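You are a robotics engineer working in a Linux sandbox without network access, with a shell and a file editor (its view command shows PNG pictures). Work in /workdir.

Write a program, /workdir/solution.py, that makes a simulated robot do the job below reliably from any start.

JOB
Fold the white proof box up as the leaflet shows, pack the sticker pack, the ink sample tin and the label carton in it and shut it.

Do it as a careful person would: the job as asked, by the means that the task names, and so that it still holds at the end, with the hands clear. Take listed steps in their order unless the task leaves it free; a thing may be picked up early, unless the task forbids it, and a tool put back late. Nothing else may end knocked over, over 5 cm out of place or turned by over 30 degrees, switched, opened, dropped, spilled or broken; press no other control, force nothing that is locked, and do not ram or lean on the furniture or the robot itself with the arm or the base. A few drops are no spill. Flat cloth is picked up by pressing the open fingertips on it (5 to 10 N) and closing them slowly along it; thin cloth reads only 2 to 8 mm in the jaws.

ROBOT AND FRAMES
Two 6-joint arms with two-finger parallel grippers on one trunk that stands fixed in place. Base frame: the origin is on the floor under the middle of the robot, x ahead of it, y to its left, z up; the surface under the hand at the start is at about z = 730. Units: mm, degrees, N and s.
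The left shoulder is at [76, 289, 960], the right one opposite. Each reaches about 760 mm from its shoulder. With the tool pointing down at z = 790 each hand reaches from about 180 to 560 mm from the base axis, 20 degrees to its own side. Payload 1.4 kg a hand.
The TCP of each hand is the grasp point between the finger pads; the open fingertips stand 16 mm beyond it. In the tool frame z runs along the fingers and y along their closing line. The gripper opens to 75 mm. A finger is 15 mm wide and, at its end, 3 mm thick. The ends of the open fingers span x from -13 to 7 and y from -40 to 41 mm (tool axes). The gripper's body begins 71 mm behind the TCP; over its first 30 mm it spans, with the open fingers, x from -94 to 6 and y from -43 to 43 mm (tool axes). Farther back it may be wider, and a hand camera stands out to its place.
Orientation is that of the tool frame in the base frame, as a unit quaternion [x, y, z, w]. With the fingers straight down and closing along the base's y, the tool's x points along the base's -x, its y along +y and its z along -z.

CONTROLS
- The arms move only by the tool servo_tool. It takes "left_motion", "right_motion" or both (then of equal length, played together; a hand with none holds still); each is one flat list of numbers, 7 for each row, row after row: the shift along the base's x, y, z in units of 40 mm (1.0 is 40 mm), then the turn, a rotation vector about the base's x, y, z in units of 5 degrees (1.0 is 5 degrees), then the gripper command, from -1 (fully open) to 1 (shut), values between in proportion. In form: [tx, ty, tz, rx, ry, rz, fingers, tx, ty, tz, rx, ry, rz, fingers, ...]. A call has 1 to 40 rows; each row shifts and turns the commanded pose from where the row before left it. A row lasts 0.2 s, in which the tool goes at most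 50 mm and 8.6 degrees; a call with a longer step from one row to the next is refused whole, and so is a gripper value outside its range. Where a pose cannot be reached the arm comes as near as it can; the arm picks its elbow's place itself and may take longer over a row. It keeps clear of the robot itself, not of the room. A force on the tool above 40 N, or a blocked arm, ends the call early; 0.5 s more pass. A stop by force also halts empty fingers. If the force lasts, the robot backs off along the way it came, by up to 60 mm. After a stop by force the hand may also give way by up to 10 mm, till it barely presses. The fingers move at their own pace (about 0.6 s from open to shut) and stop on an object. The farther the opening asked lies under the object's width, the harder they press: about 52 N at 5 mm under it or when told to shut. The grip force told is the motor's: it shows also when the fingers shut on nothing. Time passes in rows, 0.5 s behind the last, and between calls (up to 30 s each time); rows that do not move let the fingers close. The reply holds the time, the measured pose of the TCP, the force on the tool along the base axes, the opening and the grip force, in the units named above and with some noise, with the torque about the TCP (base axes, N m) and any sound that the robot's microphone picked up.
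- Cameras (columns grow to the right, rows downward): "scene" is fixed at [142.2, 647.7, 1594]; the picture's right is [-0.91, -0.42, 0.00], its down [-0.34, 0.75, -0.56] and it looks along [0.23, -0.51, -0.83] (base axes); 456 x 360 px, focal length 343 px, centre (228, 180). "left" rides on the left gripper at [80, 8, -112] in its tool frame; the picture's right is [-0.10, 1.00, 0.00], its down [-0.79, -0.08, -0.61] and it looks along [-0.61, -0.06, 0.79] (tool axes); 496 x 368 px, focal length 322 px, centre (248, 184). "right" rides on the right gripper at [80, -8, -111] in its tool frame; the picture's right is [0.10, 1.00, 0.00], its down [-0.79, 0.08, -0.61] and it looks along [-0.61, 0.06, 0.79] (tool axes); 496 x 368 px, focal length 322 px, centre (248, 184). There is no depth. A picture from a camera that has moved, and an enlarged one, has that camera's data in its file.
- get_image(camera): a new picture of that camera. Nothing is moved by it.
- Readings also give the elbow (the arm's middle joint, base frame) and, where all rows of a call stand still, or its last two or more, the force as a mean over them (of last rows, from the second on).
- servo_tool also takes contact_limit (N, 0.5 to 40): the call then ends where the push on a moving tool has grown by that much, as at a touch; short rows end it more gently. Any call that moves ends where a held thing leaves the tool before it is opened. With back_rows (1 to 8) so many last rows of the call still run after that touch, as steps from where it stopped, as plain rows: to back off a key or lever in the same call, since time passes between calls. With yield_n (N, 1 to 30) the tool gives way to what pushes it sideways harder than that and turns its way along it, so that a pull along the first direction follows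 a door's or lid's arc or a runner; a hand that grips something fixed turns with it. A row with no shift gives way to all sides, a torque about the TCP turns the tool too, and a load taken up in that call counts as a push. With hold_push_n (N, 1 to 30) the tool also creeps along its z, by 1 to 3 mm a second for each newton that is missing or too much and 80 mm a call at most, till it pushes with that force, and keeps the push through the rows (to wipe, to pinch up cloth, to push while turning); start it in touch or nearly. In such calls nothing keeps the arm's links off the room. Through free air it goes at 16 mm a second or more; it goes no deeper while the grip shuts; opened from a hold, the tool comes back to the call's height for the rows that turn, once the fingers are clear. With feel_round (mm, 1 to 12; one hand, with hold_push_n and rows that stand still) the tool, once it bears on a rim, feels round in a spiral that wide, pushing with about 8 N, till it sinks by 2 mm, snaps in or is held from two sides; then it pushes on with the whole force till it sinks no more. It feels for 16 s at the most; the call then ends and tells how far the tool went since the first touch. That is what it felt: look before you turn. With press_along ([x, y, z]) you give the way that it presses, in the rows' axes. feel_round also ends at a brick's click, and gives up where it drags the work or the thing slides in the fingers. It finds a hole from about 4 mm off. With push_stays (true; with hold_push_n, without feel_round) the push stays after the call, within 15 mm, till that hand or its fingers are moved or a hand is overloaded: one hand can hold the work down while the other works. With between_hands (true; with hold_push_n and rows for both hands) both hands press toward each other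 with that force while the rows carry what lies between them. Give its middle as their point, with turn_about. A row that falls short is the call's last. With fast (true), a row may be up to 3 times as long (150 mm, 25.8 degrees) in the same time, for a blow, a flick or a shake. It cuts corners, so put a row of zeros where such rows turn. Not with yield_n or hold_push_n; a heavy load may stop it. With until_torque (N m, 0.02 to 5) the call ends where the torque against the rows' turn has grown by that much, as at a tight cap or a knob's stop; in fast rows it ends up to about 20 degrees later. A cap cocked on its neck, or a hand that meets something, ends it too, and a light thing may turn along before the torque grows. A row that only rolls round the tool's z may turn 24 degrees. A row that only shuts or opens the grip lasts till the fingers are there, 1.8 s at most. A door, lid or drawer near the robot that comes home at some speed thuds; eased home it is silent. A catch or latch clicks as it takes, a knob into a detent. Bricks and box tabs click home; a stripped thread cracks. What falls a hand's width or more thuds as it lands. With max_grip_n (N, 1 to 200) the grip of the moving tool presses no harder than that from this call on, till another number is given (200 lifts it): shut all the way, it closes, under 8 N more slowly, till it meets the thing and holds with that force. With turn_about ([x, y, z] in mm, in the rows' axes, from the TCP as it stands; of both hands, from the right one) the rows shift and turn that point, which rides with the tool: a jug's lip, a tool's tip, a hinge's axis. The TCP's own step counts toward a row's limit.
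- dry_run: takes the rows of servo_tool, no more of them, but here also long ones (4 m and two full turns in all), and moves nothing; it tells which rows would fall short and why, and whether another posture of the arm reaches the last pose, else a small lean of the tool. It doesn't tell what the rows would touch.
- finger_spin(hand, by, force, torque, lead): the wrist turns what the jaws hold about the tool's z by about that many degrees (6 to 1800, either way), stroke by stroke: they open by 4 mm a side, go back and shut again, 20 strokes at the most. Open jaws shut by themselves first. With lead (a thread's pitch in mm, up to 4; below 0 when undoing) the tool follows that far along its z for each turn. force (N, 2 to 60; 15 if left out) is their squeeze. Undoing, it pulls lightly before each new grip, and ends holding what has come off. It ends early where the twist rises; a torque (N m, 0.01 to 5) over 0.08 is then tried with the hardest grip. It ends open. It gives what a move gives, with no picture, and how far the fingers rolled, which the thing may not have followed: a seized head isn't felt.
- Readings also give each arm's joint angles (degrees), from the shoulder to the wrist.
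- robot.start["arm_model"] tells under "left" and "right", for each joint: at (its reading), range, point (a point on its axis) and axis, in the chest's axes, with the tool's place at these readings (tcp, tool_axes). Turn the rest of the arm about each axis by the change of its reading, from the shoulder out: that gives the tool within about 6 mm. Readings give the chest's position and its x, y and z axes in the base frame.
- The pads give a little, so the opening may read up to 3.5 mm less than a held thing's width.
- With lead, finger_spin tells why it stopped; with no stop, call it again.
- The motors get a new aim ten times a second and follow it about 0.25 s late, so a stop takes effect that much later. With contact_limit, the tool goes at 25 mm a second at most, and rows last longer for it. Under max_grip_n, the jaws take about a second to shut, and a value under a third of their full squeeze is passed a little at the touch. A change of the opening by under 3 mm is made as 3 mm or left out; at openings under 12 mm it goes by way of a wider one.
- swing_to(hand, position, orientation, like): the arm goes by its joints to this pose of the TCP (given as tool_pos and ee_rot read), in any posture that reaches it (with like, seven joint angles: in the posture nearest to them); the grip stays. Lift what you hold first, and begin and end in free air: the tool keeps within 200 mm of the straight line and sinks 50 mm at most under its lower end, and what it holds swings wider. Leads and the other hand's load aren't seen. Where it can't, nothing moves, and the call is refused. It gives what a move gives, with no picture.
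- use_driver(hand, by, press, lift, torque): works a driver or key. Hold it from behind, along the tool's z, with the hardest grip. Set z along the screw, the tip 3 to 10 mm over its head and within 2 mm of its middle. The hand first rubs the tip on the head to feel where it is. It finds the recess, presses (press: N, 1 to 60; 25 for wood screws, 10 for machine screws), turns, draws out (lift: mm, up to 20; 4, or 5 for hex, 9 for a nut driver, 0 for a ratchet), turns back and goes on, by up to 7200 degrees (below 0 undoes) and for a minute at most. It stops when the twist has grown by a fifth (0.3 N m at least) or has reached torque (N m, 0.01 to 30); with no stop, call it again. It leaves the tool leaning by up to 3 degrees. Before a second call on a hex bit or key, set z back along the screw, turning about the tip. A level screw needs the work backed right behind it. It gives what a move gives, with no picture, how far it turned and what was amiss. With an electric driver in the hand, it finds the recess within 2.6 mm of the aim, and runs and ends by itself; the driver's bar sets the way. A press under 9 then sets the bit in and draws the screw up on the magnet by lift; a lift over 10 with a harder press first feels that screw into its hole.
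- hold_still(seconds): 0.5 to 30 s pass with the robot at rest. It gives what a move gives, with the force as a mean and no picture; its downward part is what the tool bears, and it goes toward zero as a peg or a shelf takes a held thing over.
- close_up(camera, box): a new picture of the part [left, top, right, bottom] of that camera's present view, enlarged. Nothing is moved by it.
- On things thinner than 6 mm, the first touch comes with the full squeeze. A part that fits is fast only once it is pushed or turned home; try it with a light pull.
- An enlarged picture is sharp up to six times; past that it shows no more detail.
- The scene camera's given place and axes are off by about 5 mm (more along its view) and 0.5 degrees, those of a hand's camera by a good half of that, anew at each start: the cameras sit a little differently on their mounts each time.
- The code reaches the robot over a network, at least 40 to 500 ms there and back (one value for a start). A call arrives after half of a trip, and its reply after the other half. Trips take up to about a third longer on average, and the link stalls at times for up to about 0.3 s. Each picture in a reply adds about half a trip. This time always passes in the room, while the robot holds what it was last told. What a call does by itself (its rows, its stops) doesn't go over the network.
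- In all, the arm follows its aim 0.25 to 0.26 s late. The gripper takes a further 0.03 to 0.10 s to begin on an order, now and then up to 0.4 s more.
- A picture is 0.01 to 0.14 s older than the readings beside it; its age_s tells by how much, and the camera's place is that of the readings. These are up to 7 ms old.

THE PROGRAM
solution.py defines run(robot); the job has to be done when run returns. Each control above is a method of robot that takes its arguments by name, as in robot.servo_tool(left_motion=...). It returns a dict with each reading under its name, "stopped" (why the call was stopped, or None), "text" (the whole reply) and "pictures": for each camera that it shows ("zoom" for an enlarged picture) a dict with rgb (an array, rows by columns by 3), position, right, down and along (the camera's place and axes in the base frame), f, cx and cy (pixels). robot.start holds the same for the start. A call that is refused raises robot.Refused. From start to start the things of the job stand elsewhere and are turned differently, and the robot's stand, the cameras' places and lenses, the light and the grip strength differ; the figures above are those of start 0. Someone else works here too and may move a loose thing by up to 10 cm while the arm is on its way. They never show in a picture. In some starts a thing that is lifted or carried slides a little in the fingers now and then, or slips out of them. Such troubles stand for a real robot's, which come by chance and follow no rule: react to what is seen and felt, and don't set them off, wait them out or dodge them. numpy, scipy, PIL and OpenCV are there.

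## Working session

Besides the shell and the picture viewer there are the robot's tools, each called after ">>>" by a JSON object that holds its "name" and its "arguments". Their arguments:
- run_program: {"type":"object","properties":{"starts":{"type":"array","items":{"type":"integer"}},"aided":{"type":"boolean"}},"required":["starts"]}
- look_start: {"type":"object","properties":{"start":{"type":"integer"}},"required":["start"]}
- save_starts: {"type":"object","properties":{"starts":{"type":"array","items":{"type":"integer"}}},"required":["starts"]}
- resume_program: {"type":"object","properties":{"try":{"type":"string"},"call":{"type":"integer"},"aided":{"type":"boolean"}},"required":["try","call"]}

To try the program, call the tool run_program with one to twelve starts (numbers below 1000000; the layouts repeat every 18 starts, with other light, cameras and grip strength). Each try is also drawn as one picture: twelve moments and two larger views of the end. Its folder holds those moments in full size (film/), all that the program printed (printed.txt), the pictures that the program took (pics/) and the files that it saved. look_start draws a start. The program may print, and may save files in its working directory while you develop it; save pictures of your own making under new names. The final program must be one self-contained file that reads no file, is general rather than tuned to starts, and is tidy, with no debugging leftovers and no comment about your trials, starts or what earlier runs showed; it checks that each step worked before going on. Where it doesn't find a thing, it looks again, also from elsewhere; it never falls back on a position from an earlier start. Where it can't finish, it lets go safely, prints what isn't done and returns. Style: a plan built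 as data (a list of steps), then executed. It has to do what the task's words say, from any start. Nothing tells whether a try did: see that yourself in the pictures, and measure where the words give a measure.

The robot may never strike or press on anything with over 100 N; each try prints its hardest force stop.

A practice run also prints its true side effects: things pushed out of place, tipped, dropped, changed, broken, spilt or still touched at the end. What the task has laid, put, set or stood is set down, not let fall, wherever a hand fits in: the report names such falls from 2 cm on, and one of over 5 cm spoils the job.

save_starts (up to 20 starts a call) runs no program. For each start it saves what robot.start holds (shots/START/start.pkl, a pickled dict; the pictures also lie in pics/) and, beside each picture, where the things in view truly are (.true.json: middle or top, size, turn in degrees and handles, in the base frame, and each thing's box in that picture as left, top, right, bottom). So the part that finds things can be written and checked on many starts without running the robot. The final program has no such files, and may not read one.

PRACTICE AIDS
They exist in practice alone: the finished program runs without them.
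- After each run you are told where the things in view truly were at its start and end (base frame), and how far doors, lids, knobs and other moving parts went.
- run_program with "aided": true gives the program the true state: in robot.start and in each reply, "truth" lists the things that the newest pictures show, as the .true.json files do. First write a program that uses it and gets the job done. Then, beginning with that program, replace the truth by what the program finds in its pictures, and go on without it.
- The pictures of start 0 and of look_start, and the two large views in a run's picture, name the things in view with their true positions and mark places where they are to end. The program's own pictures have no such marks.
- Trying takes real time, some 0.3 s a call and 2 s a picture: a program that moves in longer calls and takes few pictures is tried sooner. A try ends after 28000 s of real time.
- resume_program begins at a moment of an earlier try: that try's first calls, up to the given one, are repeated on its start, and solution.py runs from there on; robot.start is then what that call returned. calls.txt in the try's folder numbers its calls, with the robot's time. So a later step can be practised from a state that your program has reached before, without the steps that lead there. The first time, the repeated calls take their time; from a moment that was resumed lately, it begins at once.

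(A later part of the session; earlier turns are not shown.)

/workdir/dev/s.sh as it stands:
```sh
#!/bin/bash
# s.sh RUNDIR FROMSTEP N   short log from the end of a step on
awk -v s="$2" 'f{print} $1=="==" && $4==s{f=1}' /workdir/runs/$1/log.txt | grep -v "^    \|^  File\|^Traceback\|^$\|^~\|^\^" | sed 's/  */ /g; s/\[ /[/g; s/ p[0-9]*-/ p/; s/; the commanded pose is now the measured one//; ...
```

```bash
cd /workdir && for r in runs/110_*; do echo "## $r"; W=170 bash dev/s.sh $(basename $r) 9 60 | grep -A6 "HOLD" | head -8; done | cut -c1-150
```

```text
## runs/110_start129
 OLD HOLD
 T 1051 HOLD off0 (90, -55) [493 154.7][493 154.7] R[-77 48.6] w0 lid15 p132 [-3 -2 -0.3] BW=44
 T 1058 [114 86 ][145 54.5] R[-77 48.6] w0 lid15 p133 [-3 -2 -0.3] BW=67 LID=13
 T 1061 [85 88.8][117 57.6] R[-77 48.6] w0 lid15 p134 [-3 -2 -0.3] BW=83 LID=16
 T 1066 [59 75.9][91 45.3] R[-77 47.9] w0 lid15 p135 [-3 -2 -0.3] BW=91 LID=40 FL=64
 T 1071 [47 75.7][78 44 ] R[-82 46.3] w0 lid15 p136 [-0 -13 -0.3] BW=91 LID=40 FL=64
 T 1076 [48 74.3][82 46.2] R[-82 46.2] w0 lid15 p137 [-0 -13 -0.3] BW=91 LID=40 FL=64
 T 1081 [47 73.8][83 48.9] R[-82 46.2] w0 lid15 p138 [-0 -13 -0.3] BW=92 LID=40 FL=64
## runs/110_start132
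 T 993 HOLD off-5 (90, -55) [404 156.3][404 156.3] R[-92 36.8] w22 lid16 p129 [-2 0 -0.3] FL=64
 T 1003 [114 87.6][146 55.9] R[-92 37.1] w22 lid16 p130 [-2 0 -0.3] BW=67 LID=15
 T 1006 [85 86.8][116 55.6] R[-92 37.1] w22 lid16 p131 [-2 0 -0.3] BW=84 LID=17
 T 1011 [54 75.1][86 44.1] R[-92 37.1] w22 lid16 p132 [-2 0 -0.3] BW=91 LID=50 FL=64
 T 1016 [52 74 ][84 42.8] R[-92 36.6] w22 lid16 p133 [-2 0 -0.3] BW=91 LID=51 FL=64
 T 1020 [49 70.2][84 42.5] R[-92 36.6] w22 lid16 p134 [-2 0 -0.3] BW=91 LID=58 FL=64
 T 1022 [47 66.2][84 41.4] R[-92 36.6] w22 lid16 p135 [-2 0 -0.3] BW=91 LID=65 FL=64
## runs/110_start133
 T 999 HOLD off-5 (90, -55) [402 155.1][402 155.1] R[-91 37.4] w23 lid16 p131 [-3 -1 0.8] BW=44 FL=66
 T 1006 [113 86.9][144 55.5] R[-91 38 ] w22 lid16 p132 [-3 -1 -0.2] BW=68 LID=15
 T 1010 [84 87.6][115 56.4] R[-91 38 ] w22 lid16 p133 [-3 -1 -0.2] BW=84 LID=18
 T 1015 [56 77.5][87 46.5] R[-92 37.8] w23 lid16 p134 [-3 -1 0.8] BW=90 LID=45 FL=66
 T 1020 [51 72.8][83 41.5] R[-92 37.7] w22 lid16 p135 [-3 -1 0.8] BW=91 LID=55 FL=66
 T 1022 [49 69.4][83 41.6] R[-92 37.7] w22 lid16 p136 [-3 -1 0.8] BW=91 LID=61 FL=66
 T 1024 [47 66.8][84 42.1] R[-92 37.7] w22 lid16 p137 [-3 -1 0.8] BW=91 LID=66 FL=66
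## runs/110_start134
 T 912 HOLD off5 (90, -55) [380 158.1][380 158.1] R[-82 35.7] w23 lid19 p120 [-6 -2 -0 ] FL=66
 T 917 [116 84.3][147 52.9] R[-82 35.7] w23 lid19 p121 [-6 -2 -0 ] BW=64 LID=13
 T 922 [84 88.4][116 57.1] R[-82 35.7] w23 lid19 p122 [-6 -2 -0 ] BW=84 LID=16
 T 927 [56 76 ][88 45.1] R[-82 35.1] w22 lid19 p123 [-6 -3 -0 ] BW=91 LID=45 FL=66
 T 930 [50 72.9][81 41.7] R[-82 35.1] w22 lid19 p124 [-6 -4 -0 ] BW=90 LID=54 FL=66
 T 933 [47 70.7][81 42.8] R[-82 35.1] w22 lid19 p125 [-6 -4 -0 ] BW=90 LID=59 FL=66
 T 936 [45 67.3][82 42.2] R[-82 35.1] w23 lid19 p126 [-6 -4 -0 ] BW=90 LID=64 FL=66
## runs/110_start135
 T 1013 HOLD off-5 (90, -55) [399 156.3][399 156.3] R[-88 37.3] w23 lid14 p132 [-3 -2 0 ] BW=44 FL=66
 T 1019 [113 85.7][145 54.] R[-88 37.2] w23 lid14 p133 [-3 -2 0 ] BW=67 LID=14
 T 1021 [82 89.6][113 57.7] R[-88 37.2] w23 lid14 p134 [-3 -2 0 ] BW=85 LID=17
 T 1026 [56 76.7][87 45.7] R[-88 37.7] w23 lid14 p135 [-3 -2 0 ] BW=90 LID=44
 T 1031 [52 72.2][84 40.8] R[-88 37.3] w23 lid14 p136 [-3 -3 0 ] BW=90 LID=53 FL=66
 T 1033 [49 69.1][84 40.9] R[-88 37.3] w23 lid14 p137 [-3 -3 0 ] BW=90 LID=59 FL=66
 T 1035 [47 65.2][84 40.3] R[-88 37.3] w23 lid14 p138 [-3 -3 0 ] BW=90 LID=65 FL=66
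## runs/110_start136
 T 1092 HOLD off0 (90, -55) [385 157.9][385 157.9] R[-85 37.5] w23 lid17 p146 [-3 -0 -0.5] BW=44 FL=60
 T 1097 [113 86.1][144 54.8] R[-86 37.5] w23 lid17 p147 [-3 -0 -0.5] BW=68 LID=15
 T 1101 [82 89.1][113 57.6] R[-85 37.5] w23 lid17 p148 [-3 -0 -0.5] BW=86 LID=18
 T 1106 [55 76.6][87 45.6] R[-86 36.8] w22 lid17 p149 [-3 -1 0.5] BW=91 LID=48 FL=60
 T 1111 [48 74.5][79 42.5] R[-86 33.4] w22 lid17 p150 [-2 -7 -0.5] BW=90 LID=52 FL=60
 T 1116 [46 72.3][81 44.1] R[-86 33.4] w22 lid17 p151 [-2 -7 -0.5] BW=90 LID=56 FL=60
 T 1120 [45 67 ][82 41.8] R[-86 33.4] w22 lid17 p152 [-2 -7 -0.5] BW=90 LID=63 FL=60
## runs/110_start137
 T 1011 HOLD off0 (90, -55) [384 152.8][384 152.8] R[-87 37.9] w23 lid16 p129 [-4 0 0.6] BW=44 FL=63
 T 1017 [114 84.1][145 53.2] R[-87 37.7] w23 lid16 p130 [-4 0 0.6] BW=67 LID=14
 T 1019 [86 87.5][117 56.8] R[-87 37.7] w23 lid16 p131 [-4 0 0.6] BW=83 LID=16
 T 1024 [54 79.1][85 48.1] R[-87 37.5] w23 lid16 p132 [-4 0 0.6] BW=91 LID=44 FL=63
 T 1029 [51 75.6][82 44.4] R[-87 37.5] w23 lid16 p133 [-4 -0 0.6] BW=91 LID=48 FL=63
 T 1032 [48 71.1][82 43.2] R[-87 38 ] w23 lid16 p134 [-4 -0 0.6] BW=91 LID=55 FL=63
 T 1034 [46 67.4][82 42.7] R[-87 38 ] w23 lid16 p135 [-4 -0 0.6] BW=91 LID=61 FL=63
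## runs/110_start138
 T 1100 HOLD off0 (90, -55) [393 157.5][393 157.5] R[-84 37.6] w22 lid14 p141 [-4 -3 -0.1] BW=44 FL=61
 T 1108 [114 87.7][145 56.2] R[-84 37.7] w22 lid14 p142 [-4 -3 -0.1] BW=66 LID=14
 T 1111 [83 89.2][115 57.9] R[-84 37.7] w22 lid14 p143 [-4 -3 -0.1] BW=84 LID=16
 T 1116 [57 76.9][88 46.1] R[-84 37.7] w22 lid14 p144 [-4 -3 -0.1] BW=91 LID=45 FL=61
 T 1120 [50 72.1][82 41 ] R[-84 37.3] w22 lid14 p145 [-4 -3 -0.1] BW=90 LID=57 FL=61
 T 1123 [47 70.3][82 42.2] R[-84 37.3] w22 lid14 p146 [-4 -3 -0.1] BW=90 LID=61 FL=61
 T 1125 [45 67.3][82 42.2] R[-84 37.3] w22 lid14 p147 [-4 -3 -0.1] BW=90 LID=67 FL=61
## runs/110_start141
 T 1089 HOLD off5 (90, -55) [397 156.2][397 156.2] R[-83 35.7] w22 lid16 p143 [-3 -0 0.4] BW=44 FL=59
 T 1094 [114 86.4][144 55.4] R[-83 35.7] w22 lid16 p144 [-3 -0 0.4] BW=68 LID=15
 T 1096 [84 88.3][114 57.1] R[-83 35.7] w22 lid16 p145 [-3 -0 0.4] BW=85 LID=18
 T 1101 [56 76.5][87 45.9] R[-83 35.7] w22 lid16 p146 [-4 -0 0.4] BW=91 LID=45
 T 1103 [51 74.2][82 43.5] R[-84 34.1] w22 lid16 p147 [-3 -3 0.4] BW=90 LID=49 FL=59
 T 1105 [48 71.1][82 43.3] R[-84 34.1] w22 lid16 p148 [-3 -4 0.4] BW=90 LID=55 FL=59
 T 1108 [46 67.4][83 42.6] R[-84 34.1] w22 lid16 p149 [-3 -4 0.4] BW=90 LID=61 FL=59
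## runs/110_start142
 T 987 HOLD off0 (90, -55) [403 153.7][403 153.7] R[-86 36.9] w23 lid12 p130 [-0 -1 -0.2] BW=43 FL=66
 T 993 [115 85.9][146 55.2] R[-86 37.2] w23 lid12 p131 [-0 -1 -0.2] BW=67 LID=13
 T 995 [83 88.8][114 57.9] R[-86 37.2] w23 lid12 p132 [-0 -1 -0.2] BW=85 LID=16
 T 1000 [57 76.4][88 46.3] R[-86 37.2] w23 lid12 p133 [-0 -1 -0.2] BW=90 LID=46 FL=66
 T 1005 [47 74.9][77 43.6] R[-86 33.8] w22 lid12 p134 [-0 -8 0.8] BW=91 LID=50 FL=66
 T 1010 [44 71.5][78 43.7] R[-87 33.8] w21 lid12 p135 [-0 -8 0.8] BW=91 LID=56 FL=66
 T 1015 [45 67.2][82 42.6] R[-87 33.7] w21 lid12 p136 [-0 -8 0.8] BW=91 LID=62 FL=66
## runs/110_start146
 T 1534 HOLD off0 (90, -55) [391 154.3][391 154.3] R[-86 37 ] w22 lid15 p216 [-3 0 0 ] BW=44 FL=65
 T 1539 [115 86.1][146 55.2] R[-86 36.9] w22 lid15 p217 [-3 0 0 ] BW=67 LID=14
 T 1542 [84 87.8][115 57 ] R[-86 37.6] w22 lid15 p218 [-4 0 0 ] BW=85 LID=17
 T 1547 [57 77 ][88 46.8] R[-87 37.2] w22 lid15 p219 [-3 -1 0 ] BW=91 LID=40
 T 1552 [51 75.3][82 44.4] R[-91 37 ] w22 lid15 p220 [-1 -6 -1 ] BW=91 LID=40
 T 1557 [48 73.9][82 46.3] R[-93 37.1] w22 lid15 p221 [-0 -8 -1 ] BW=92 LID=40
 T 1562 [48 71.4][83 46.8] R[-94 37.7] w22 lid15 p222 [-0 -9 -1 ] BW=92 LID=40
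--
## runs/110_start147
 OLD HOLD
 T 1050 HOLD off0 (90, -55) [456 154.5][456 154.5] R[-79 49.5] w0 lid16 p136 [-2 -1 -0.6] BW=43
 T 1055 [114 85 ][145 53.6] R[-79 49 ] w0 lid16 p137 [-2 -1 -0.6] BW=66 LID=14
 T 1058 [82 88.6][113 57.2] R[-79 49 ] w0 lid16 p138 [-2 -1 -0.6] BW=85 LID=17
 T 1063 [57 76.3][88 45.6] R[-79 49 ] w0 lid16 p139 [-2 -1 -0.6] BW=91 LID=46 FL=60
 T 1068 [51 72 ][83 41.1] R[-79 49 ] w0 lid16 p140 [-2 -2 -0.6] BW=90 LID=56 FL=60
 T 1070 [49 68.8][83 40.9] R[-79 49 ] w0 lid16 p141 [-2 -2 -0.6] BW=90 LID=62 FL=60
 T 1072 [46 66.6][83 41.7] R[-79 48.6] w0 lid16 p142 [-2 -2 -0.6] BW=90 LID=67 FL=60
```

```bash
cd /workdir && for r in runs/110_*; do echo -n "$(basename $r): "; grep "spot" $r/log.txt | python3 -c "
import sys,re
last={}
for l in sys.stdin:
    m=re.search(r'spot\s+\d+\s+(\w+).*err\[(.*?)\]\s*in\[(.*?)\]',l)
    if m:
        p=[float(x) for x in m[3].split()]; e=[float(x) for x in m[2].split()]
        if abs(p[0])<80 and abs(p[1])<80: last[m[1]]=(p,e)
S={'stick':(-34,28),'ink':(44,26),'label':(10,-31)}
print('  '.join(f'{k} {p[0]-S[k][0]:5.1f} {p[1]-S[k][1]:5.1f} (seen err {e[0]:4.1f} {e[1]:4.1f})' for k,(p,e) in sorted(last.items())))
"; done
```

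```text
110_start129: ink   6.6   2.6 (seen err  0.8  0.4)  label   3.7   0.7 (seen err  1.4  0.5)  stick   1.6   2.4 (seen err  1.2  1.9)
110_start132: ink   0.5   4.4 (seen err  1.5 -2.4)  label  -4.4   2.9 (seen err  0.8  0.8)  stick  -1.1   4.8 (seen err  2.6 -0.4)
110_start133: ink  -2.9   3.9 (seen err  2.8 -0.1)  label  -5.9   0.6 (seen err  2.5  2.1)  stick  -4.0   1.4 (seen err  2.1  2.1)
110_start134: ink  -8.6   0.4 (seen err  6.7  2.7)  label  -3.1  -1.3 (seen err  4.7  3.8)  stick  -5.3  -0.3 (seen err  6.3  4.1)
110_start135: ink  -0.4   0.7 (seen err  3.1  1.6)  label  -4.5  -1.6 (seen err  2.2  3.3)  stick  -0.4   0.8 (seen err  2.9  3.6)
110_start136: ink   6.1   6.3 (seen err  2.0 -0.5)  label   1.9   0.8 (seen err  1.4  1.5)  stick  -1.8   1.7 (seen err  1.8  1.7)
110_start137: ink  -7.3   3.9 (seen err  2.5 -1.4)  label  -4.0   0.4 (seen err  2.3  1.2)  stick  -9.6   3.8 (seen err  3.2  0.5)
110_start138: ink  -1.9   0.9 (seen err  5.1  1.7)  label   4.3   0.9 (seen err  3.6  3.3)  stick  -0.6   1.0 (seen err  3.7  3.2)
110_start141: ink   3.4   5.7 (seen err  2.5 -0.5)  label   5.7   2.9 (seen err  0.7  0.3)  stick  -3.4   3.3 (seen err  3.2  0.9)
110_start142: ink  -1.3  -0.7 (seen err  2.2  0.2)  label   0.8  -1.3 (seen err  0.6  1.4)  stick   2.6   0.9 (seen err  1.5  2.7)
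110_start146: ink  -4.1   3.8 (seen err  4.1 -2.3)  label   1.9   1.9 (seen err  2.3 -0.6)  stick   3.2   3.3 (seen err  3.5 -0.1)
110_start147: ink   1.1   3.3 (seen err  2.1  0.0)  label  -0.3  -1.8 (seen err  1.7  0.8)  stick  -1.0   0.2 (seen err  2.3  1.2)
```

```bash
cd /workdir && for r in runs/110_*; do echo "## $(basename $r)"; grep -n "roll_front\|Once more\|== .* 4 " $r/log.txt | sed 's/  */ /g' | cut -c1-170 | head -12; done
```

```text
## 110_start129
423: 579 travel<roll_front r [ -41.8 -189.3 51.2] miss [-1.8 -0.2 1. ] w 60.1 F [ 2. 2. -0.] dq [ 0.1 -0.4 0.6 -0.3 -0. 0.1]
427: 583 follow_front<roll_front r [ -37.7 -158.5 49.4] miss [ 2.3 -1.4 -1.7] w 60.1 F [ 3. 1. -1.] dq [-0.3 0.6 -0.8 0.7 -0.2 -0.3]
429: 585 follow_front<roll_front r [ -36.9 -138.2 61.5] miss [3. 0.2 0.1] w 60.1 F [ 2. 1. -0.] dq [-0.3 0.4 -0.6 0.1 -0.4 -0.6]
431: 587 follow_front<roll_front r [ -40.1 -114. 67.4] miss [-0.1 3.9 0.7] w 60.1 F [ 2. 1. -2.] dq [ 0.1 0.4 -0.7 0. -0.6 -0.1]
433: 589 follow_front<roll_front r [-39.7 -90.1 68.2] miss [0.3 4.2 0.2] w 52.9 F [-0. -4. 1.] dq [ 0. 0.6 -1.1 0.4 -0.8 -0.7]
435: 591 follow_front<roll_front r [-40.8 -85.4 61.9] miss [-0.9 -3.3 -3.7] w 59.9 F [-1. -4. 4.] dq [-0.1 0.2 -0.3 1.3 0.1 -0.7]
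437: 593 follow_front<roll_front r [-41. -80.6 52.4] miss [-1.1 -7. -5.9] w 60.0 F [-2. -4. 6.] dq [-0.4 0.1 -0.3 2.2 -0.1 -0.7]
442: 598 follow_front<roll_front r [-41.2 -76.8 41.5] miss [-1.3 -8. -8.3] w 57.0 F [-1. -4. 4.] dq [-0.2 0.1 1.5 -0.7 0.5 0.1]
447: 603 follow_front<roll_front r [-40.7 -70.2 41.5] miss [-0.7 -1.8 -2.6] w 53.0 F [ 0. -0. 4.] dq [-0.2 0.2 -0.1 0.5 -0.3 0.1]
449: 605 follow_front<roll_front r [-40.3 -73.4 36. ] miss [-0.3 -3.7 -2.7] w 47.1 F [-2. -2. 3.] dq [-0.3 0.4 -0.6 1.2 -0.4 -0.1]
451: 607 follow_front<roll_front r [-38.2 -73.7 36.4] miss [ 1.8 -1.1 2.6] w 40.2 F [-1. -3. 2.] dq [-0.3 0.6 -1.9 1.6 -0.2 -0.1]
453: !! 609 follow_front<roll_front stopped in row 3 (right hand): the held thing left the tool; the commanded pose is now the measured one
## 110_start132
341: 480 travel<roll_front r [ -38.2 -192.9 46.3] miss [ 1.8 -0.9 -1.5] w 60.0 F [1. 0. 1.] dq [-0.1 0.1 -0. -0.3 0.3 -0.5]
345: 484 follow_front<roll_front r [ -39. -161.3 51.5] miss [ 1. -1.2 3. ] w 60.0 F [ 2. 1. -1.] dq [-0.4 -0.4 0.2 0. -0.5 0.1]
347: 486 follow_front<roll_front r [ -39.9 -140.6 62. ] miss [0.1 0.3 1.8] w 60.0 F [ 2. 0. -2.] dq [-0.1 -0.2 0.2 -0.4 -0.5 -0. ]
349: 488 follow_front<roll_front r [ -41.5 -114.6 69.4] miss [-1.5 4.8 3.1] w 59.8 F [ 3. 0. -1.] dq [ 0.2 -0. -0.1 -0.6 -0.9 0.4]
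351: 490 follow_front<roll_front r [-43. -92.5 68.7] miss [-3. 2.1 0.8] w 52.8 F [-1. -3. 2.] dq [ 0. -0.1 0.1 -0.1 -1. 0.2]
353: 492 follow_front<roll_front r [-43.8 -85.2 62. ] miss [-3.8 -3.2 -3.6] w 59.8 F [-1. -4. 3.] dq [-0.2 0. 0. 1.3 -0.9 -0.3]
356: 495 follow_front<roll_front r [-44.6 -77.9 53.5] miss [-4.6 -4.4 -4.8] w 59.8 F [-2. -5. 5.] dq [ 0.1 -0.1 0.2 1.7 0.1 0.2]
361: 500 follow_front<roll_front r [-43.1 -74.5 43.3] miss [-3.1 -5.8 -6.5] w 56.8 F [ 0. -2. 4.] dq [-0.3 0.1 0.8 0.2 -0.5 -0.1]
366: 505 follow_front<roll_front r [-39.6 -69.6 42.1] miss [ 0.4 -1.2 -2.1] w 53.0 F [-1. -1. 4.] dq [-0.2 0.2 0.2 -0.3 -0.1 0.2]
368: 507 follow_front<roll_front r [-37.3 -69.3 39.6] miss [2.7 0.4 0.9] w 47.0 F [1. 1. 4.] dq [-0.2 -0. 0.1 -0.5 0. 0.1]
370: 509 follow_front<roll_front r [-33.4 -72.9 41.6] miss [ 6.6 -0.4 7.7] w 40.3 F [-3. -1. 4.] dq [-0.4 -0.7 -0.1 -0.3 0.7 0.1]
375: !! 514 follow_front<roll_front stopped in row 3 (right hand): the held thing left the tool; the commanded pose is now the measured one
## 110_start133
358: 501 travel<roll_front r [ -40.2 -182.9 52.8] miss [-0.3 0.5 0.6] w 60.2 F [0. 1. 2.] dq [ 0.2 -0.1 -0.2 0.3 0.2 0.3]
359: 502 follow_front<roll_front r [ -40.3 -152.5 50.9] miss [-0.3 -1.1 -2. ] w 60.2 F [-0. -2. 2.] dq [ 0. 0.3 0.2 -0.3 0.1 -0.1]
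361: 504 follow_front<roll_front r [ -40.5 -135.2 59.6] miss [-0.6 0. -1. ] w 60.2 F [-0. -2. 0.] dq [-0. 0.1 0.1 -0.3 -0.2 -0.2]
363: 506 follow_front<roll_front r [ -40.8 -111.8 66.4] miss [-0.9 6. 1.9] w 60.2 F [ 0. -2. 1.] dq [-0.2 0.3 -0.2 -1.3 -1.1 -0.4]
366: 509 follow_front<roll_front r [-42.9 -97.1 62.7] miss [-3. -0.5 -4. ] w 51.8 F [ 0. -3. 2.] dq [ 0.1 0.3 0.2 -0.2 -0.8 -0.2]
368: 511 follow_front<roll_front r [-44. -94.7 61.4] miss [-4. -2.6 -5.8] w 54.7 F [ 0. -4. 2.] dq [ 0.2 0.3 0.5 0.1 -0.6 -0.2]
373: 516 follow_front<roll_front r [-43.3 -90.7 57.4] miss [-3.3 -8.6 -7.3] w 59.5 F [-2. -7. 4.] dq [-0. -0.2 0.6 2. -0.7 0. ]
378: 521 follow_front<roll_front r [-40.5 -79.1 52.5] miss [-0.6 -5.6 -4.9] w 59.5 F [-2. -7. 4.] dq [0. 0.2 0.1 1.4 0.2 0.1]
382: 525 follow_front<roll_front r [-39.2 -71.8 47.7] miss [ 0.7 -3. -1.3] w 56.6 F [-0. -4. 5.] dq [-0. -0.1 0.6 -0.5 0.4 0.5]
384: 527 follow_front<roll_front r [-36.8 -68.3 48.2] miss [3.1 0.2 4.9] w 52.8 F [-1. -2. 6.] dq [-0. -0.5 0.3 -0.6 1. 0.5]
386: 529 follow_front<roll_front r [-35.9 -67.7 51.4] miss [ 4.1 2.1 13.5] w 46.7 F [-2. -0. 8.] dq [ 0.2 -1.4 0.2 -0.1 2.1 0.6]
391: 534 follow_front<roll_front r [-36.5 -65.6 50.1] miss [ 3.4 7. 17.1] w 39.4 F [-4. -3. 13.] dq [ 0. -1.4 -1.1 0.8 1. 0.1]
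## 110_start134
360: 490 travel<roll_front r [ -40. -180.5 55.9] miss [-0. 0.8 0.4] w 59.8 F [-0. 0. 1.] dq [ 0.2 -0.3 0.4 -0.6 0.2 -0.1]
361: 491 follow_front<roll_front r [ -40.5 -150.9 55.1] miss [-0.6 -1.6 -1.6] w 59.8 F [ 1. -0. -0.] dq [-0.1 0.1 0.2 -0.1 -0.1 -0.5]
363: 493 follow_front<roll_front r [ -40.5 -132.7 62.6] miss [-0.5 -0.5 -1.5] w 59.8 F [ 3. 1. -2.] dq [-0.1 0.2 0.2 -0.4 -0.4 -0.6]
365: 495 follow_front<roll_front r [ -42.9 -112.8 66.1] miss [-2.9 1.3 -1.4] w 59.8 F [ 2. 1. -1.] dq [-0. 0.2 0. -0. -1. -0.3]
367: 497 follow_front<roll_front r [-45.7 -94.4 63.7] miss [-5.7 -1.1 -4.3] w 53.6 F [-1. -4. 2.] dq [ 0.1 0.1 0.3 0.5 -0.9 -0.5]
372: 502 follow_front<roll_front r [-44.8 -87.8 59.2] miss [-4.9 -5.7 -6.3] w 59.8 F [-3. -5. 3.] dq [ 0. -0. 0.3 1.6 -0. -0.2]
377: 507 follow_front<roll_front r [-42.6 -79.4 54.1] miss [-2.6 -5.8 -4.1] w 59.8 F [-2. -5. 5.] dq [-0.1 -0.2 0.6 1. 0.2 -0.1]
382: 512 follow_front<roll_front r [-40.6 -72.5 46.4] miss [-0.6 -3.6 -3.4] w 56.9 F [-2. -4. 5.] dq [-0.1 -0. 0.8 -0.4 0.2 0.3]
384: 514 follow_front<roll_front r [-37.2 -70.6 47.3] miss [ 2.8 -2.1 3.2] w 52.6 F [-3. -4. 6.] dq [-0.3 -0.6 0.7 -0.6 0.2 0.3]
386: 516 follow_front<roll_front r [-34.9 -70. 52.3] miss [ 5. -0.1 13.7] w 46.4 F [-4. -4. 9.] dq [-0.3 -1.4 -0.2 0.6 0.4 -0.1]
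391: 521 follow_front<roll_front r [-35.5 -66.9 53.5] miss [ 4.4 5.8 19.6] w 40.3 F [-6. -4. 13.] dq [ 0.2 -1.7 -0.6 0.2 0.9 -0.1]
396: 526 follow_front<roll_front r [-35.4 -68.3 49.6] miss [ 4.6 8.3 22.8] w 36.4 F [-9. -7. 20.] dq [ 0. -2.1 -0.6 0.1 -0. 0.2]
## 110_start135
366: 516 travel<roll_front r [ -40.7 -186. 52.3] miss [-0.7 -0.3 1. ] w 60.2 F [-0. -1. 1.] dq [ 0.1 -0.3 0.3 -0.1 0.1 -0.1]
367: 517 follow_front<roll_front r [ -41.5 -155.7 50.5] miss [-1.5 -2. -1.9] w 60.2 F [ 1. 2. -1.] dq [-0. -0. 0.5 -0.1 -0. 0.1]
369: 519 follow_front<roll_front r [ -41.5 -136.9 60.8] miss [-1.5 -0.3 -0.4] w 60.2 F [ 1. 1. -0.] dq [-0. -0.1 0.4 -0.4 -0.4 -0.3]
371: 521 follow_front<roll_front r [ -42.8 -116.9 65.7] miss [-2.8 1.1 -0.1] w 60.2 F [ 1. -0. -1.] dq [ 0.2 -0.1 0.5 -0.6 -0.3 -0. ]
373: 523 follow_front<roll_front r [-44.8 -95.3 67. ] miss [-4.8 0.6 -0.7] w 51.8 F [-0. -3. 2.] dq [ 0.2 -0.2 0.6 -0.5 -0.8 -0.1]
375: 525 follow_front<roll_front r [-45.1 -93. 65.1] miss [-5.1 -0.9 -2.8] w 55.0 F [-1. -3. 3.] dq [ 0.1 -0.1 0.8 -0.5 -0.9 -0.2]
377: 527 follow_front<roll_front r [-46. -86.5 60.8] miss [-6. -4.3 -4.7] w 59.8 F [ 0. -3. 3.] dq [ 0.1 -0.2 0.5 1.2 -0.7 -0.4]
382: 532 follow_front<roll_front r [-45.1 -80.2 51.2] miss [-5.1 -6.6 -7. ] w 60.2 F [-1. -5. 5.] dq [ 0.1 -0. 0.6 1.3 -0.2 -0.3]
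387: 537 follow_front<roll_front r [-42. -74.1 43.8] miss [-2. -5.3 -5.9] w 57.0 F [-1. -3. 5.] dq [-0.1 0.1 0.7 0.3 -0. 0.1]
391: 541 follow_front<roll_front r [-38. -69. 45.1] miss [ 2. -0.6 1. ] w 53.1 F [-1. -2. 5.] dq [-0.1 -0.1 -0. -0.1 0.3 0.1]
393: 543 follow_front<roll_front r [-35.4 -69.2 49.5] miss [ 4.6 0.7 10.9] w 47.0 F [-1. -1. 6.] dq [-0.2 -1.1 -0.2 0.3 0.7 0.1]
398: 548 follow_front<roll_front r [-35.6 -67. 49.3] miss [ 4.4 5.6 15.5] w 40.6 F [-1. 1. 11.] dq [ 0. -1.7 0.2 -0.7 0.6 -0.3]
## 110_start136
359: 498 travel<roll_front r [ -39.8 -178.2 54.5] miss [ 0.3 2.2 -0.1] w 60.1 F [ 1. -1. 2.] dq [ 0.2 0.3 -0.9 0.8 0.3 0.4]
363: 502 follow_front<roll_front r [ -37.7 -149.2 58.2] miss [ 2.3 -0.8 2.8] w 60.1 F [-0. -3. 0.] dq [-0.5 -0.6 0.1 0.3 -0.6 -0.6]
365: 504 follow_front<roll_front r [ -38. -131.8 65.9] miss [2. 0.7 3.8] w 60.1 F [ 1. -2. 1.] dq [-0.4 -0.5 -0.1 0.4 -0.5 -0.9]
367: 506 follow_front<roll_front r [ -40.8 -110.4 73. ] miss [-0.8 5.5 7.7] w 60.1 F [ 1. -2. 1.] dq [-0.2 -0.9 -0. -0.5 -1.3 -0.9]
372: 511 follow_front<roll_front r [-40. -99.5 61.2] miss [ 0. -3.8 -5.7] w 52.1 F [ 0. -3. 2.] dq [-0.2 0.4 0.2 0.5 -0.3 -0.3]
375: 514 follow_front<roll_front r [-40.8 -97.4 61.6] miss [-0.8 -5.3 -5.5] w 55.0 F [ 0. -2. 1.] dq [-0.1 0. 0.5 0.8 -0.4 0.1]
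380: 519 follow_front<roll_front r [-40.9 -90.9 57.4] miss [-0.9 -8.8 -7.3] w 59.8 F [ 0. -5. 2.] dq [0. 0. 0.7 1.2 0.3 0.3]
385: 524 follow_front<roll_front r [-41.3 -82. 49.8] miss [-1.3 -8.4 -7.6] w 59.8 F [-1. -9. 5.] dq [ 0. 0.1 0.4 1.7 0.1 -0.1]
390: 529 follow_front<roll_front r [-39.2 -69.4 48.5] miss [ 0.8 -0.5 -0.4] w 56.8 F [-1. -3. 5.] dq [-0.1 -0. 0.5 -0.9 -0. 0.2]
392: 531 follow_front<roll_front r [-37.9 -68. 44.5] miss [2.1 0.5 1.2] w 52.8 F [-2. -4. 4.] dq [-0.2 -0.2 0.4 -0.8 -0. 0.3]
394: 533 follow_front<roll_front r [-36.6 -66.9 49.1] miss [ 3.4 2.9 11.3] w 46.7 F [-2. -2. 7.] dq [-0.1 -1.1 -0.1 -0.1 0.7 0.2]
399: 538 follow_front<roll_front r [-36.2 -64.6 50.6] miss [ 3.8 8.1 17.5] w 39.6 F [-2. -3. 10.] dq [ 0.1 -1.3 -0.7 -0.3 1.4 0.2]
## 110_start137
342: 475 travel<roll_front r [ -39.6 -192.8 44.2] miss [ 0.5 0.2 -2.9] w 59.7 F [1. 0. 2.] dq [ 0.1 0.4 0.1 -0.7 0.4 0.2]
346: 479 follow_front<roll_front r [ -39.9 -164.1 50.5] miss [ 0.2 -3. 2.7] w 59.7 F [ 1. -1. 0.] dq [-0.5 -0.5 -0.6 2.1 -0.4 -0.8]
348: 481 follow_front<roll_front r [ -40.4 -143.2 63.2] miss [-0.4 -1.6 3.2] w 59.7 F [ 1. -1. -2.] dq [-0.4 -0.7 -0.2 1.2 -0.7 -0.5]
350: 483 follow_front<roll_front r [ -40.9 -119.3 70.1] miss [-0.9 0.5 3.8] w 59.7 F [ 2. -1. 0.] dq [-0.3 -0.6 -0.4 1.1 -1.2 -0.9]
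352: 485 follow_front<roll_front r [-41.5 -92.7 69.5] miss [-1.5 1.8 1.6] w 53.4 F [-1. -3. 2.] dq [-0.2 -0.2 -0.7 1.1 -1.2 -0.6]
354: 487 follow_front<roll_front r [-42.3 -86.9 63.2] miss [-2.3 -4.8 -2.3] w 59.7 F [-0. -3. 3.] dq [-0.3 -0.4 -0. 1.8 -0.7 -0.9]
356: 489 follow_front<roll_front r [-42.7 -80. 54.7] miss [-2.6 -6.4 -3.5] w 59.7 F [-0. -4. 5.] dq [-0.3 -0.4 -0.3 2.8 -0.5 -0.8]
361: 494 follow_front<roll_front r [-43.1 -75.2 45.1] miss [-3. -6.4 -4.6] w 56.6 F [-0. -2. 4.] dq [-0.1 -0.2 1. 0.2 -0.1 -0.2]
366: 499 follow_front<roll_front r [-40.7 -70.7 44.5] miss [-0.6 -2.3 0.4] w 52.6 F [-0. -3. 6.] dq [-0.1 -0.2 -0.4 1.4 -0.1 -0.3]
368: 501 follow_front<roll_front r [-38.3 -69.6 49.4] miss [ 1.7 0.2 10.7] w 46.4 F [-2. -1. 9.] dq [-0. -1.1 -0.8 1.9 0.3 -0.3]
373: 506 follow_front<roll_front r [-37.8 -68.6 48.2] miss [ 2.3 4. 14.4] w 40.6 F [-2. -1. 13.] dq [ 0.2 -1.5 -0.5 0.7 0.7 -0.1]
378: 511 follow_front<roll_front r [-41.2 -74.5 4.8] miss [ -1.1 2.1 -22. ] w 34.7 F [-0. 4. 8.] dq [-0.2 2.4 0.8 -3.4 -1.2 1. ]
## 110_start138
338: 475 travel<roll_front r [ -40. -179.3 55.1] miss [0.1 2.3 0.7] w 59.6 F [-1. -1. 1.] dq [ 0.4 0.2 -0.5 0.2 0.6 0.5]
340: 477 follow_front<roll_front r [ -42.1 -152.3 52.7] miss [-2.1 -2.7 -2.4] w 59.6 F [-0. -3. 1.] dq [-0. -0.1 0.6 -0.1 -0.5 -0.2]
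342: 479 follow_front<roll_front r [ -41.2 -133. 60.2] miss [-1.1 0.2 -2.1] w 59.6 F [-0. -3. 0.] dq [-0. 0.3 0.1 -0.3 -0.4 -0.3]
344: 481 follow_front<roll_front r [ -41.7 -110.6 65.7] miss [-1.7 5.1 0. ] w 59.6 F [ 0. -4. 1.] dq [-0.2 0.3 -0.2 -1. -1.3 -0.6]
346: 483 follow_front<roll_front r [-43.4 -92.2 64.1] miss [-3.4 2.8 -2.9] w 52.5 F [ 1. -5. 3.] dq [-0.1 0.3 -0.1 -0.2 -1.7 -0.7]
348: 485 follow_front<roll_front r [-44.4 -83.2 58.9] miss [-4.4 -1.1 -5.9] w 59.5 F [ 1. -3. 5.] dq [ 0. 0.3 0.3 0.2 -1.3 -0.2]
353: 490 follow_front<roll_front r [-42.4 -78.8 52.5] miss [-2.4 -5.3 -5. ] w 59.5 F [-2. -4. 5.] dq [-0.1 -0.2 0.3 1.4 -0.7 0.1]
358: 495 follow_front<roll_front r [-41. -73.3 45.7] miss [-1. -4.5 -3.3] w 56.6 F [-2. -5. 7.] dq [ 0.1 -0. 0.6 0.3 0.2 0.2]
360: 497 follow_front<roll_front r [-41.5 -73.5 50.2] miss [-1.4 -5. 6.9] w 52.5 F [-4. -5. 10.] dq [ 0.6 -1.1 0.4 1.5 1.5 0.3]
365: 502 follow_front<roll_front r [-40.4 -71. 51.9] miss [-0.3 -1.2 14. ] w 46.1 F [-6. -9. 15.] dq [ 0.3 -1.6 -0.2 1.9 0.7 0.3]
370: 507 follow_front<roll_front r [-39.6 -67.9 53.8] miss [ 0.4 4.7 20.8] w 39.5 F [-8. -3. 20.] dq [ 0.5 -1.4 -1.4 1.9 1.5 0.5]
375: 512 follow_front<roll_front r [-39.5 -65.6 49.4] miss [ 0.5 11. 23.3] w 31.8 F [-10. -8. 28.] dq [ 0.6 -1.7 -1.3 0.5 1.8 0.4]
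## 110_start141
399: 542 travel<roll_front r [ -40.2 -194.3 47.8] miss [-0.3 -1.3 0.5] w 60.5 F [0. 0. 2.] dq [-0.1 -0.2 0.1 0.3 0.1 -0.4]
400: 543 follow_front<roll_front r [ -41. -163.3 45.7] miss [-1.1 -2.2 -2. ] w 60.5 F [ 0. -2. 2.] dq [-0.1 0.1 0.1 0.5 0.1 -0.2]
402: 545 follow_front<roll_front r [ -40.7 -142.8 55.2] miss [-0.8 -1.3 -4.5] w 60.2 F [ 2. 2. -2.] dq [-0.2 0.6 0. -0.3 -0.4 -0.3]
404: 547 follow_front<roll_front r [ -39.9 -120.9 62.5] miss [ 0.1 -1.3 -3.3] w 60.2 F [ 1. -2. -1.] dq [-0.1 0.5 -0.3 0.5 -0.1 -0.5]
406: 549 follow_front<roll_front r [-40.9 -94.8 65. ] miss [-1. -0.6 -2.1] w 53.1 F [-2. -5. 2.] dq [-0.1 0.3 -0.1 0.2 -0.6 -0.3]
408: 551 follow_front<roll_front r [-42.2 -87.5 58.4] miss [-2.2 -5.3 -6.4] w 60.2 F [-1. -5. 3.] dq [-0.2 0.4 -0.1 1.4 -0.2 -0.5]
413: 556 follow_front<roll_front r [-42.1 -81.9 52.6] miss [-2.1 -8.3 -4.9] w 60.2 F [-1. -5. 4.] dq [-0.2 -0.4 0.9 1.1 0.3 0.2]
418: 561 follow_front<roll_front r [-41.4 -73.8 45.1] miss [-1.5 -5. -3.9] w 57.0 F [-1. -2. 4.] dq [-0.2 -0.1 0.7 0.2 -0.1 -0.2]
422: 565 follow_front<roll_front r [-39.8 -68.1 49.7] miss [0.1 0.3 6.4] w 52.2 F [-0. -3. 8.] dq [-0.2 -0.9 0.2 0.3 -0.6 -0.2]
425: 568 follow_front<roll_front r [-40. -66.6 54. ] miss [-0. 3.2 16.2] w 47.0 F [-3. -6. 11.] dq [ 0. -1.5 -0.8 1.5 -0.4 -0.3]
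430: 573 follow_front<roll_front r [-37.2 -63.9 55.4] miss [ 2.8 8.7 22.3] w 39.7 F [-2. -3. 17.] dq [ 0.2 -1.4 -2.1 1.1 0.3 -0.3]
435: 578 follow_front<roll_front r [-38.6 -65.3 50.8] miss [ 1.3 11.2 24.7] w 33.9 F [-3. 0. 24.] dq [ 0.4 -2.9 0.3 -0.7 -0. -0. ]
## 110_start142
374: 515 travel<roll_front r [ -41.1 -183.3 52.6] miss [-1.1 0.3 -0.9] w 59.9 F [1. 0. 2.] dq [ 0.2 -0.1 0.7 -1. 0.1 -0. ]
375: 516 follow_front<roll_front r [ -41.6 -153.3 53.1] miss [-1.6 -1.7 -1.5] w 59.9 F [ 2. 2. -2.] dq [ 0. -0.1 0.4 -0. -0. -0.3]
377: 518 follow_front<roll_front r [ -41.7 -133.7 62.2] miss [-1.7 0.8 -0.5] w 59.8 F [ 2. 0. -2.] dq [ 0.1 0.1 0. -0.1 -0.3 -0.1]
379: 520 follow_front<roll_front r [ -42.2 -112.8 69.4] miss [-2.2 3.3 2.8] w 59.8 F [-1. -3. 0.] dq [ 0.2 -0.2 0.1 -0.5 -0.6 0.1]
381: 522 follow_front<roll_front r [-44.2 -94.3 66.1] miss [-4.2 0.3 -1.8] w 52.8 F [-1. -4. -0.] dq [ 0.1 0. 0.2 0. -0.9 -0.2]
383: 524 follow_front<roll_front r [-45.2 -86.5 60.1] miss [-5.2 -4.3 -5.5] w 59.6 F [ 0. -4. 4.] dq [ 0.1 -0. 0.5 0.9 -0.5 -0.3]
388: 529 follow_front<roll_front r [-44.7 -80.6 51.1] miss [-4.7 -7. -7.1] w 59.8 F [-2. -6. 5.] dq [ 0.1 -0. 0.6 1.4 -0.1 -0.2]
393: 534 follow_front<roll_front r [-40.5 -71.8 46.6] miss [-0.5 -3. -3.2] w 56.8 F [-2. -3. 4.] dq [-0.2 0.1 0.3 0.1 -0.3 -0.1]
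395: 536 follow_front<roll_front r [-38.7 -71.5 40.9] miss [ 1.3 -3.1 -3.2] w 52.9 F [-0. -1. 4.] dq [-0.1 0.2 0.2 0. 0.5 0.2]
397: 538 follow_front<roll_front r [-35.6 -71.1 40.6] miss [ 4.4 -1.2 2. ] w 47.0 F [-1. 2. 6.] dq [-0.3 -0.1 -0.1 0.1 0.5 0.2]
399: 540 follow_front<roll_front r [-35.7 -70.5 41.2] miss [4.3 2.1 7.3] w 40.0 F [-1. -1. 5.] dq [-0.2 -0.5 -0.5 0.1 0.6 0.2]
404: !! 545 follow_front<roll_front stopped in row 3 (right hand): the held thing left the tool; the commanded pose is now the measured one
## 110_start146
529: 712 travel<roll_front r [ -40.5 -175.8 56. ] miss [-0.5 0.2 -0. ] w 59.7 F [-0. 0. 2.] dq [ 0.2 -0. -0.1 0.1 0.2 0.4]
530: 713 follow_front<roll_front r [ -39.1 -142.8 56.7] miss [ 0.9 1.1 -0.1] w 59.7 F [-0. -2. 2.] dq [-0. 0.2 -0.2 -0.3 0.1 0.1]
532: 715 follow_front<roll_front r [ -40.3 -128.3 62. ] miss [-0.3 1.6 -0.1] w 59.7 F [-0. -2. 0.] dq [ 0.1 0.2 -0.5 0.5 0.1 0.1]
534: 717 follow_front<roll_front r [ -42.9 -108.3 67.1] miss [-2.9 6.9 2.5] w 59.7 F [-1. -3. 2.] dq [ 0.3 0.2 -0.5 -0.8 -0.6 -0.2]
539: 722 follow_front<roll_front r [ -40.5 -100.5 62.9] miss [-0.5 -3.6 -3.9] w 51.6 F [ 1. -3. 2.] dq [-0.3 -0. 0.2 0.8 -0.7 0.1]
541: 724 follow_front<roll_front r [-41.2 -97.8 62.4] miss [-1.1 -5.8 -4.8] w 54.5 F [-0. -4. 2.] dq [-0.3 -0.2 0.5 1. -0.8 0. ]
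546: 729 follow_front<roll_front r [-41.4 -89.5 57.6] miss [-1.4 -7.4 -7.2] w 60.3 F [-0. -4. 3.] dq [0.1 0.2 0.3 1.5 0.1 0.4]
551: 734 follow_front<roll_front r [-41. -80.4 52.4] miss [-1. -6.9 -5. ] w 60.3 F [ 0. -4. 4.] dq [ 0. -0.1 0.5 1.2 0.2 0.3]
556: 739 follow_front<roll_front r [-39.7 -72.6 47.2] miss [ 0.3 -3.9 -1.7] w 57.4 F [-1. -4. 5.] dq [-0.2 -0.3 0.8 -0.1 -0.3 0.1]
558: 741 follow_front<roll_front r [-38.6 -69.1 46.1] miss [ 1.4 -0.7 2.8] w 52.5 F [-2. -4. 6.] dq [-0.1 -0.5 0.4 -0.2 0.2 -0.2]
560: 743 follow_front<roll_front r [-37.4 -67.3 51.1] miss [ 2.6 2.5 13.3] w 46.4 F [-2. -2. 8.] dq [ 0.1 -1.3 -0.3 0.7 1. -0.3]
565: 748 follow_front<roll_front r [-38. -61.7 47.7] miss [ 2. 10.9 14.6] w 40.6 F [-2. -2. 11.] dq [ 0.1 -1. -1.1 -0.4 0.7 0. ]
## 110_start147
420: 579 travel<roll_front r [ -40.6 -185.7 54.4] miss [-0.5 -2.6 0.6] w 60.5 F [ 0. -1. 2.] dq [-0.2 -0.6 0.9 -0.4 0.1 -0.3]
424: 583 follow_front<roll_front r [ -37. -148.3 59. ] miss [3.1 2.7 4.1] w 60.5 F [ 1. 0. -1.] dq [-0.1 0. -1.1 0.7 -0.2 0. ]
426: 585 follow_front<roll_front r [ -38.2 -129.5 66.3] miss [1.9 4.6 3.5] w 60.5 F [ 2. 0. -1.] dq [ 0.2 0.1 -0.6 -0.4 0.1 0.3]
428: 587 follow_front<roll_front r [ -39.7 -106.7 73.9] miss [0.4 9.1 7.2] w 60.5 F [-0. 1. 2.] dq [ 0.4 0. -1.2 -0. -0.5 0.2]
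433: 592 follow_front<roll_front r [-41.1 -96.9 65.2] miss [-1. -2.3 -2.6] w 53.4 F [-1. -4. 1.] dq [-0.2 0.1 0. 0.6 -0.5 -0.3]
435: 594 follow_front<roll_front r [-41.1 -90. 58.9] miss [-1. -7.9 -6.6] w 60.3 F [-1. -5. 4.] dq [-0.4 0.1 0. 1.9 -0.1 -0.5]
440: 599 follow_front<roll_front r [-42.2 -83.4 49.8] miss [-2.1 -9.8 -8.4] w 60.3 F [-2. -6. 5.] dq [-0.2 -0. 0.5 1.7 0.5 -0.1]
445: 604 follow_front<roll_front r [-40.6 -72.9 44.8] miss [-0.5 -4.2 -4.9] w 57.3 F [-1. -4. 4.] dq [-0.2 0.1 1. -0.8 0.1 -0. ]
449: 608 follow_front<roll_front r [-39.3 -68.6 46.7] miss [ 0.8 -0.2 2.6] w 52.2 F [-1. -2. 6.] dq [-0.1 -0.4 0.1 0. -0. 0.1]
451: 610 follow_front<roll_front r [-39.3 -68.7 45.2] miss [0.8 1.1 6.6] w 46.2 F [-2. -7. 7.] dq [-0. -0.6 -0.3 0.5 0. -0.1]
454: 613 follow_front<roll_front r [-35.9 -69.1 39.2] miss [4.2 3.5 5.4] w 40.5 F [-1. -2. 4.] dq [-0.3 -0.2 -0.7 -0.3 -0.1 -0.1]
457: 616 follow_front<roll_front r [-35.7 -75.7 30.8] miss [4.4 0.9 4. ] w 33.4 F [2. 6. 3.] dq [-0. 0. -0.7 0. 1.1 0. ]
```

```bash
cd /workdir && cat dev/offline.py dev/ed.py
```

```text
"""offline rehearsal from a surveyed state: perfect arms, modelled folds"""
import sys,os; sys.path.insert(0,'/workdir/dev')
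import glob,pickle,runpy,numpy as np,time
os.makedirs('/tmp/mock',exist_ok=True); os.chdir('/tmp/mock')
import harness
code='\n\n'.join(open(f).read() for f in sorted(glob.glob('/workdir/src/[0-9]*.py'))); path=f'/tmp/mock/p{os.getpid()}.py'; open(path,'w').write(code)
P=harness.load(path)
def rehearse(s,go):
    f=sorted(glob.glob(f'/workdir/dev/states/{s}.pkl'))[0]
    d,truth=pickle.load(open(f,'rb')); j=P.Job.__new__(P.Job); vars(j).update(dict(failed=[],shunned=[],chosen=None,bounds={}),**d); j.list_things()
    class M:
        class Refused(Exception): pass
        def servo_tool(s,**k):
            out=dict(stopped=None,text='heard: click',time=0)
            for a in j.arms:
                h=a.hand
                for r in np.reshape(k.get(h+'_motion',[]),(-1,7)): assert np.linalg.norm(r[:3])*40<=50 and np.linalg.norm(r[3:6])*5<=8.6 and abs(r[6])<=1,r
                q=a.goal; T=a.chain.links(q)[0]
                out.update({h+'_tool_pos':T.p,h+'_ee_rot':P.Rot.from_matrix(T.R).as_quat(),h+'_joint angles':np.insert(q,2,0),h+'_contact_force':[0,0,0],h+'_gripper_width':max(a.width,j.held),h+'_wrist_torque':[0,0,0],h+'_gripper_force':0})
            return out
        def swing_to(s,**k): return s.servo_tool()
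        def dry_run(s,**k): return dict(text='',stopped=None)
        def hold_still(s,seconds): return s.servo_tool()
    j.robot=M(); j.held=0; j.shoot=lambda arm:None; out=[]; st=dict(op='',o=None)
    def choose(reach):
        name=reach.poses.__qualname__.split('.')[1]; reach=reach._replace(options=list(reach.options))
        try: o=P.Hands.choose(j,reach)
        except P.Trouble: out.append(f'WHY {name} '+harness.why(P,j,reach)); raise
        if name!='peer':
            st.update(op=name,o=o); e=next(j.rated(reach._replace(options=[o]),P.occupied(j.other(reach.arm))))[1]
            if name not in('slide','carry','hold'): out.append(name[:9]+(f'{o[-1]:.0f}' if name in('ratchet','roll') else str(o[:4]).replace(' ','') if name in('transfer','lift_lid','swing_lid') or (name=='hold' and o[1]>-100) else '')+(f'!{e:.0f}' if e<3 else ''))
        return o
    j.choose=choose
    def look(arm,*loose,at=(0,0,0),farther=0):
        [j.peer(arm,j.box.frame()(at),v[0]+farther,*v[1:]) for v in P.VIEWS[:1+bool(loose)]]; op,o=st['op'],st['o']; A={}
        if op in('slide','carry'): out.append(op[0]+'>%s%.0f,%.0f,%.0f'%(arm.hand[0],*j.box.pose))
        elif op=='ratchet':
            n=loose[0]; L=P.HINGES[n][3]; f=L*P.cis(j.box.angle[n])+8; t=np.angle(f,True)+o[-1]; A={n:.59*(t+np.degrees(np.arcsin(8*P.sin(t)/L)))}
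        elif op=='roll': A={loose[0]:.59*o[-1]}
        elif op=='lift_front': A={'front wall':52}
        elif op=='lay': A={loose[0]:87}
        elif op=='roll_ear': A={loose[0]:88}
        elif op in('press_top','roll_front'): A={k:90 for k in('front wall','wall top','inner wall','left side','right side','left front ear','right front ear')}
        j.box=j.box.bent(A); st['op']=''
    j.look=look; j.glance=lambda arm:None
    def sight_lid(arm,angle): j.peer(arm,j.box.frame()((0,-50,70)),400,15,-20); j.box=j.box.bent({'lid':angle})
    j.sight_lid=sight_lid
    def spot(name,picture,most=0):
        if most: j.held=P.ITEMS[name].width
        j.list_things(); return True
    j.spot_item=spot
    t=time.time()
    try: go(j)
    except Exception as e:
        import traceback; out.append(repr(e)+str([f.line[:90] for f in traceback.extract_tb(e.__traceback__)[2:] if f.name not in ("do","move","play","rows","<dictcomp>")][-2:]) if isinstance(e,P.Trouble) else traceback.format_exc()[-700:])
    print(s,'edge%.0f'%j.edge,*out,'%.0fs'%(time.time()-t),flush=True)
if __name__=='__main__':
    def go(j):
        for what,*how in P.PLAN[1:]: j.attempt(*how)
    for s in sys.argv[1:]: rehearse(int(s),go)
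def sub(f,a,b,n=1):
    f=f if '/' in f else __import__('glob').glob(f'/workdir/src/{f}_*')[0]
    s=open(f).read(); assert s.count(a)>=1,(f,a); open(f,'w').write(s.replace(a,b) if n==0 else s.replace(a,b,n))
def between(f,a,b,new):
    """replace from the start of a up to (not including) b"""
    f=f if '/' in f else __import__('glob').glob(f'/workdir/src/{f}_*')[0]
    s=open(f).read(); i=s.index(a); k=len(s) if b is None else s.index(b,i+1); open(f,'w').write(s[:i]+new+s[k:])
```

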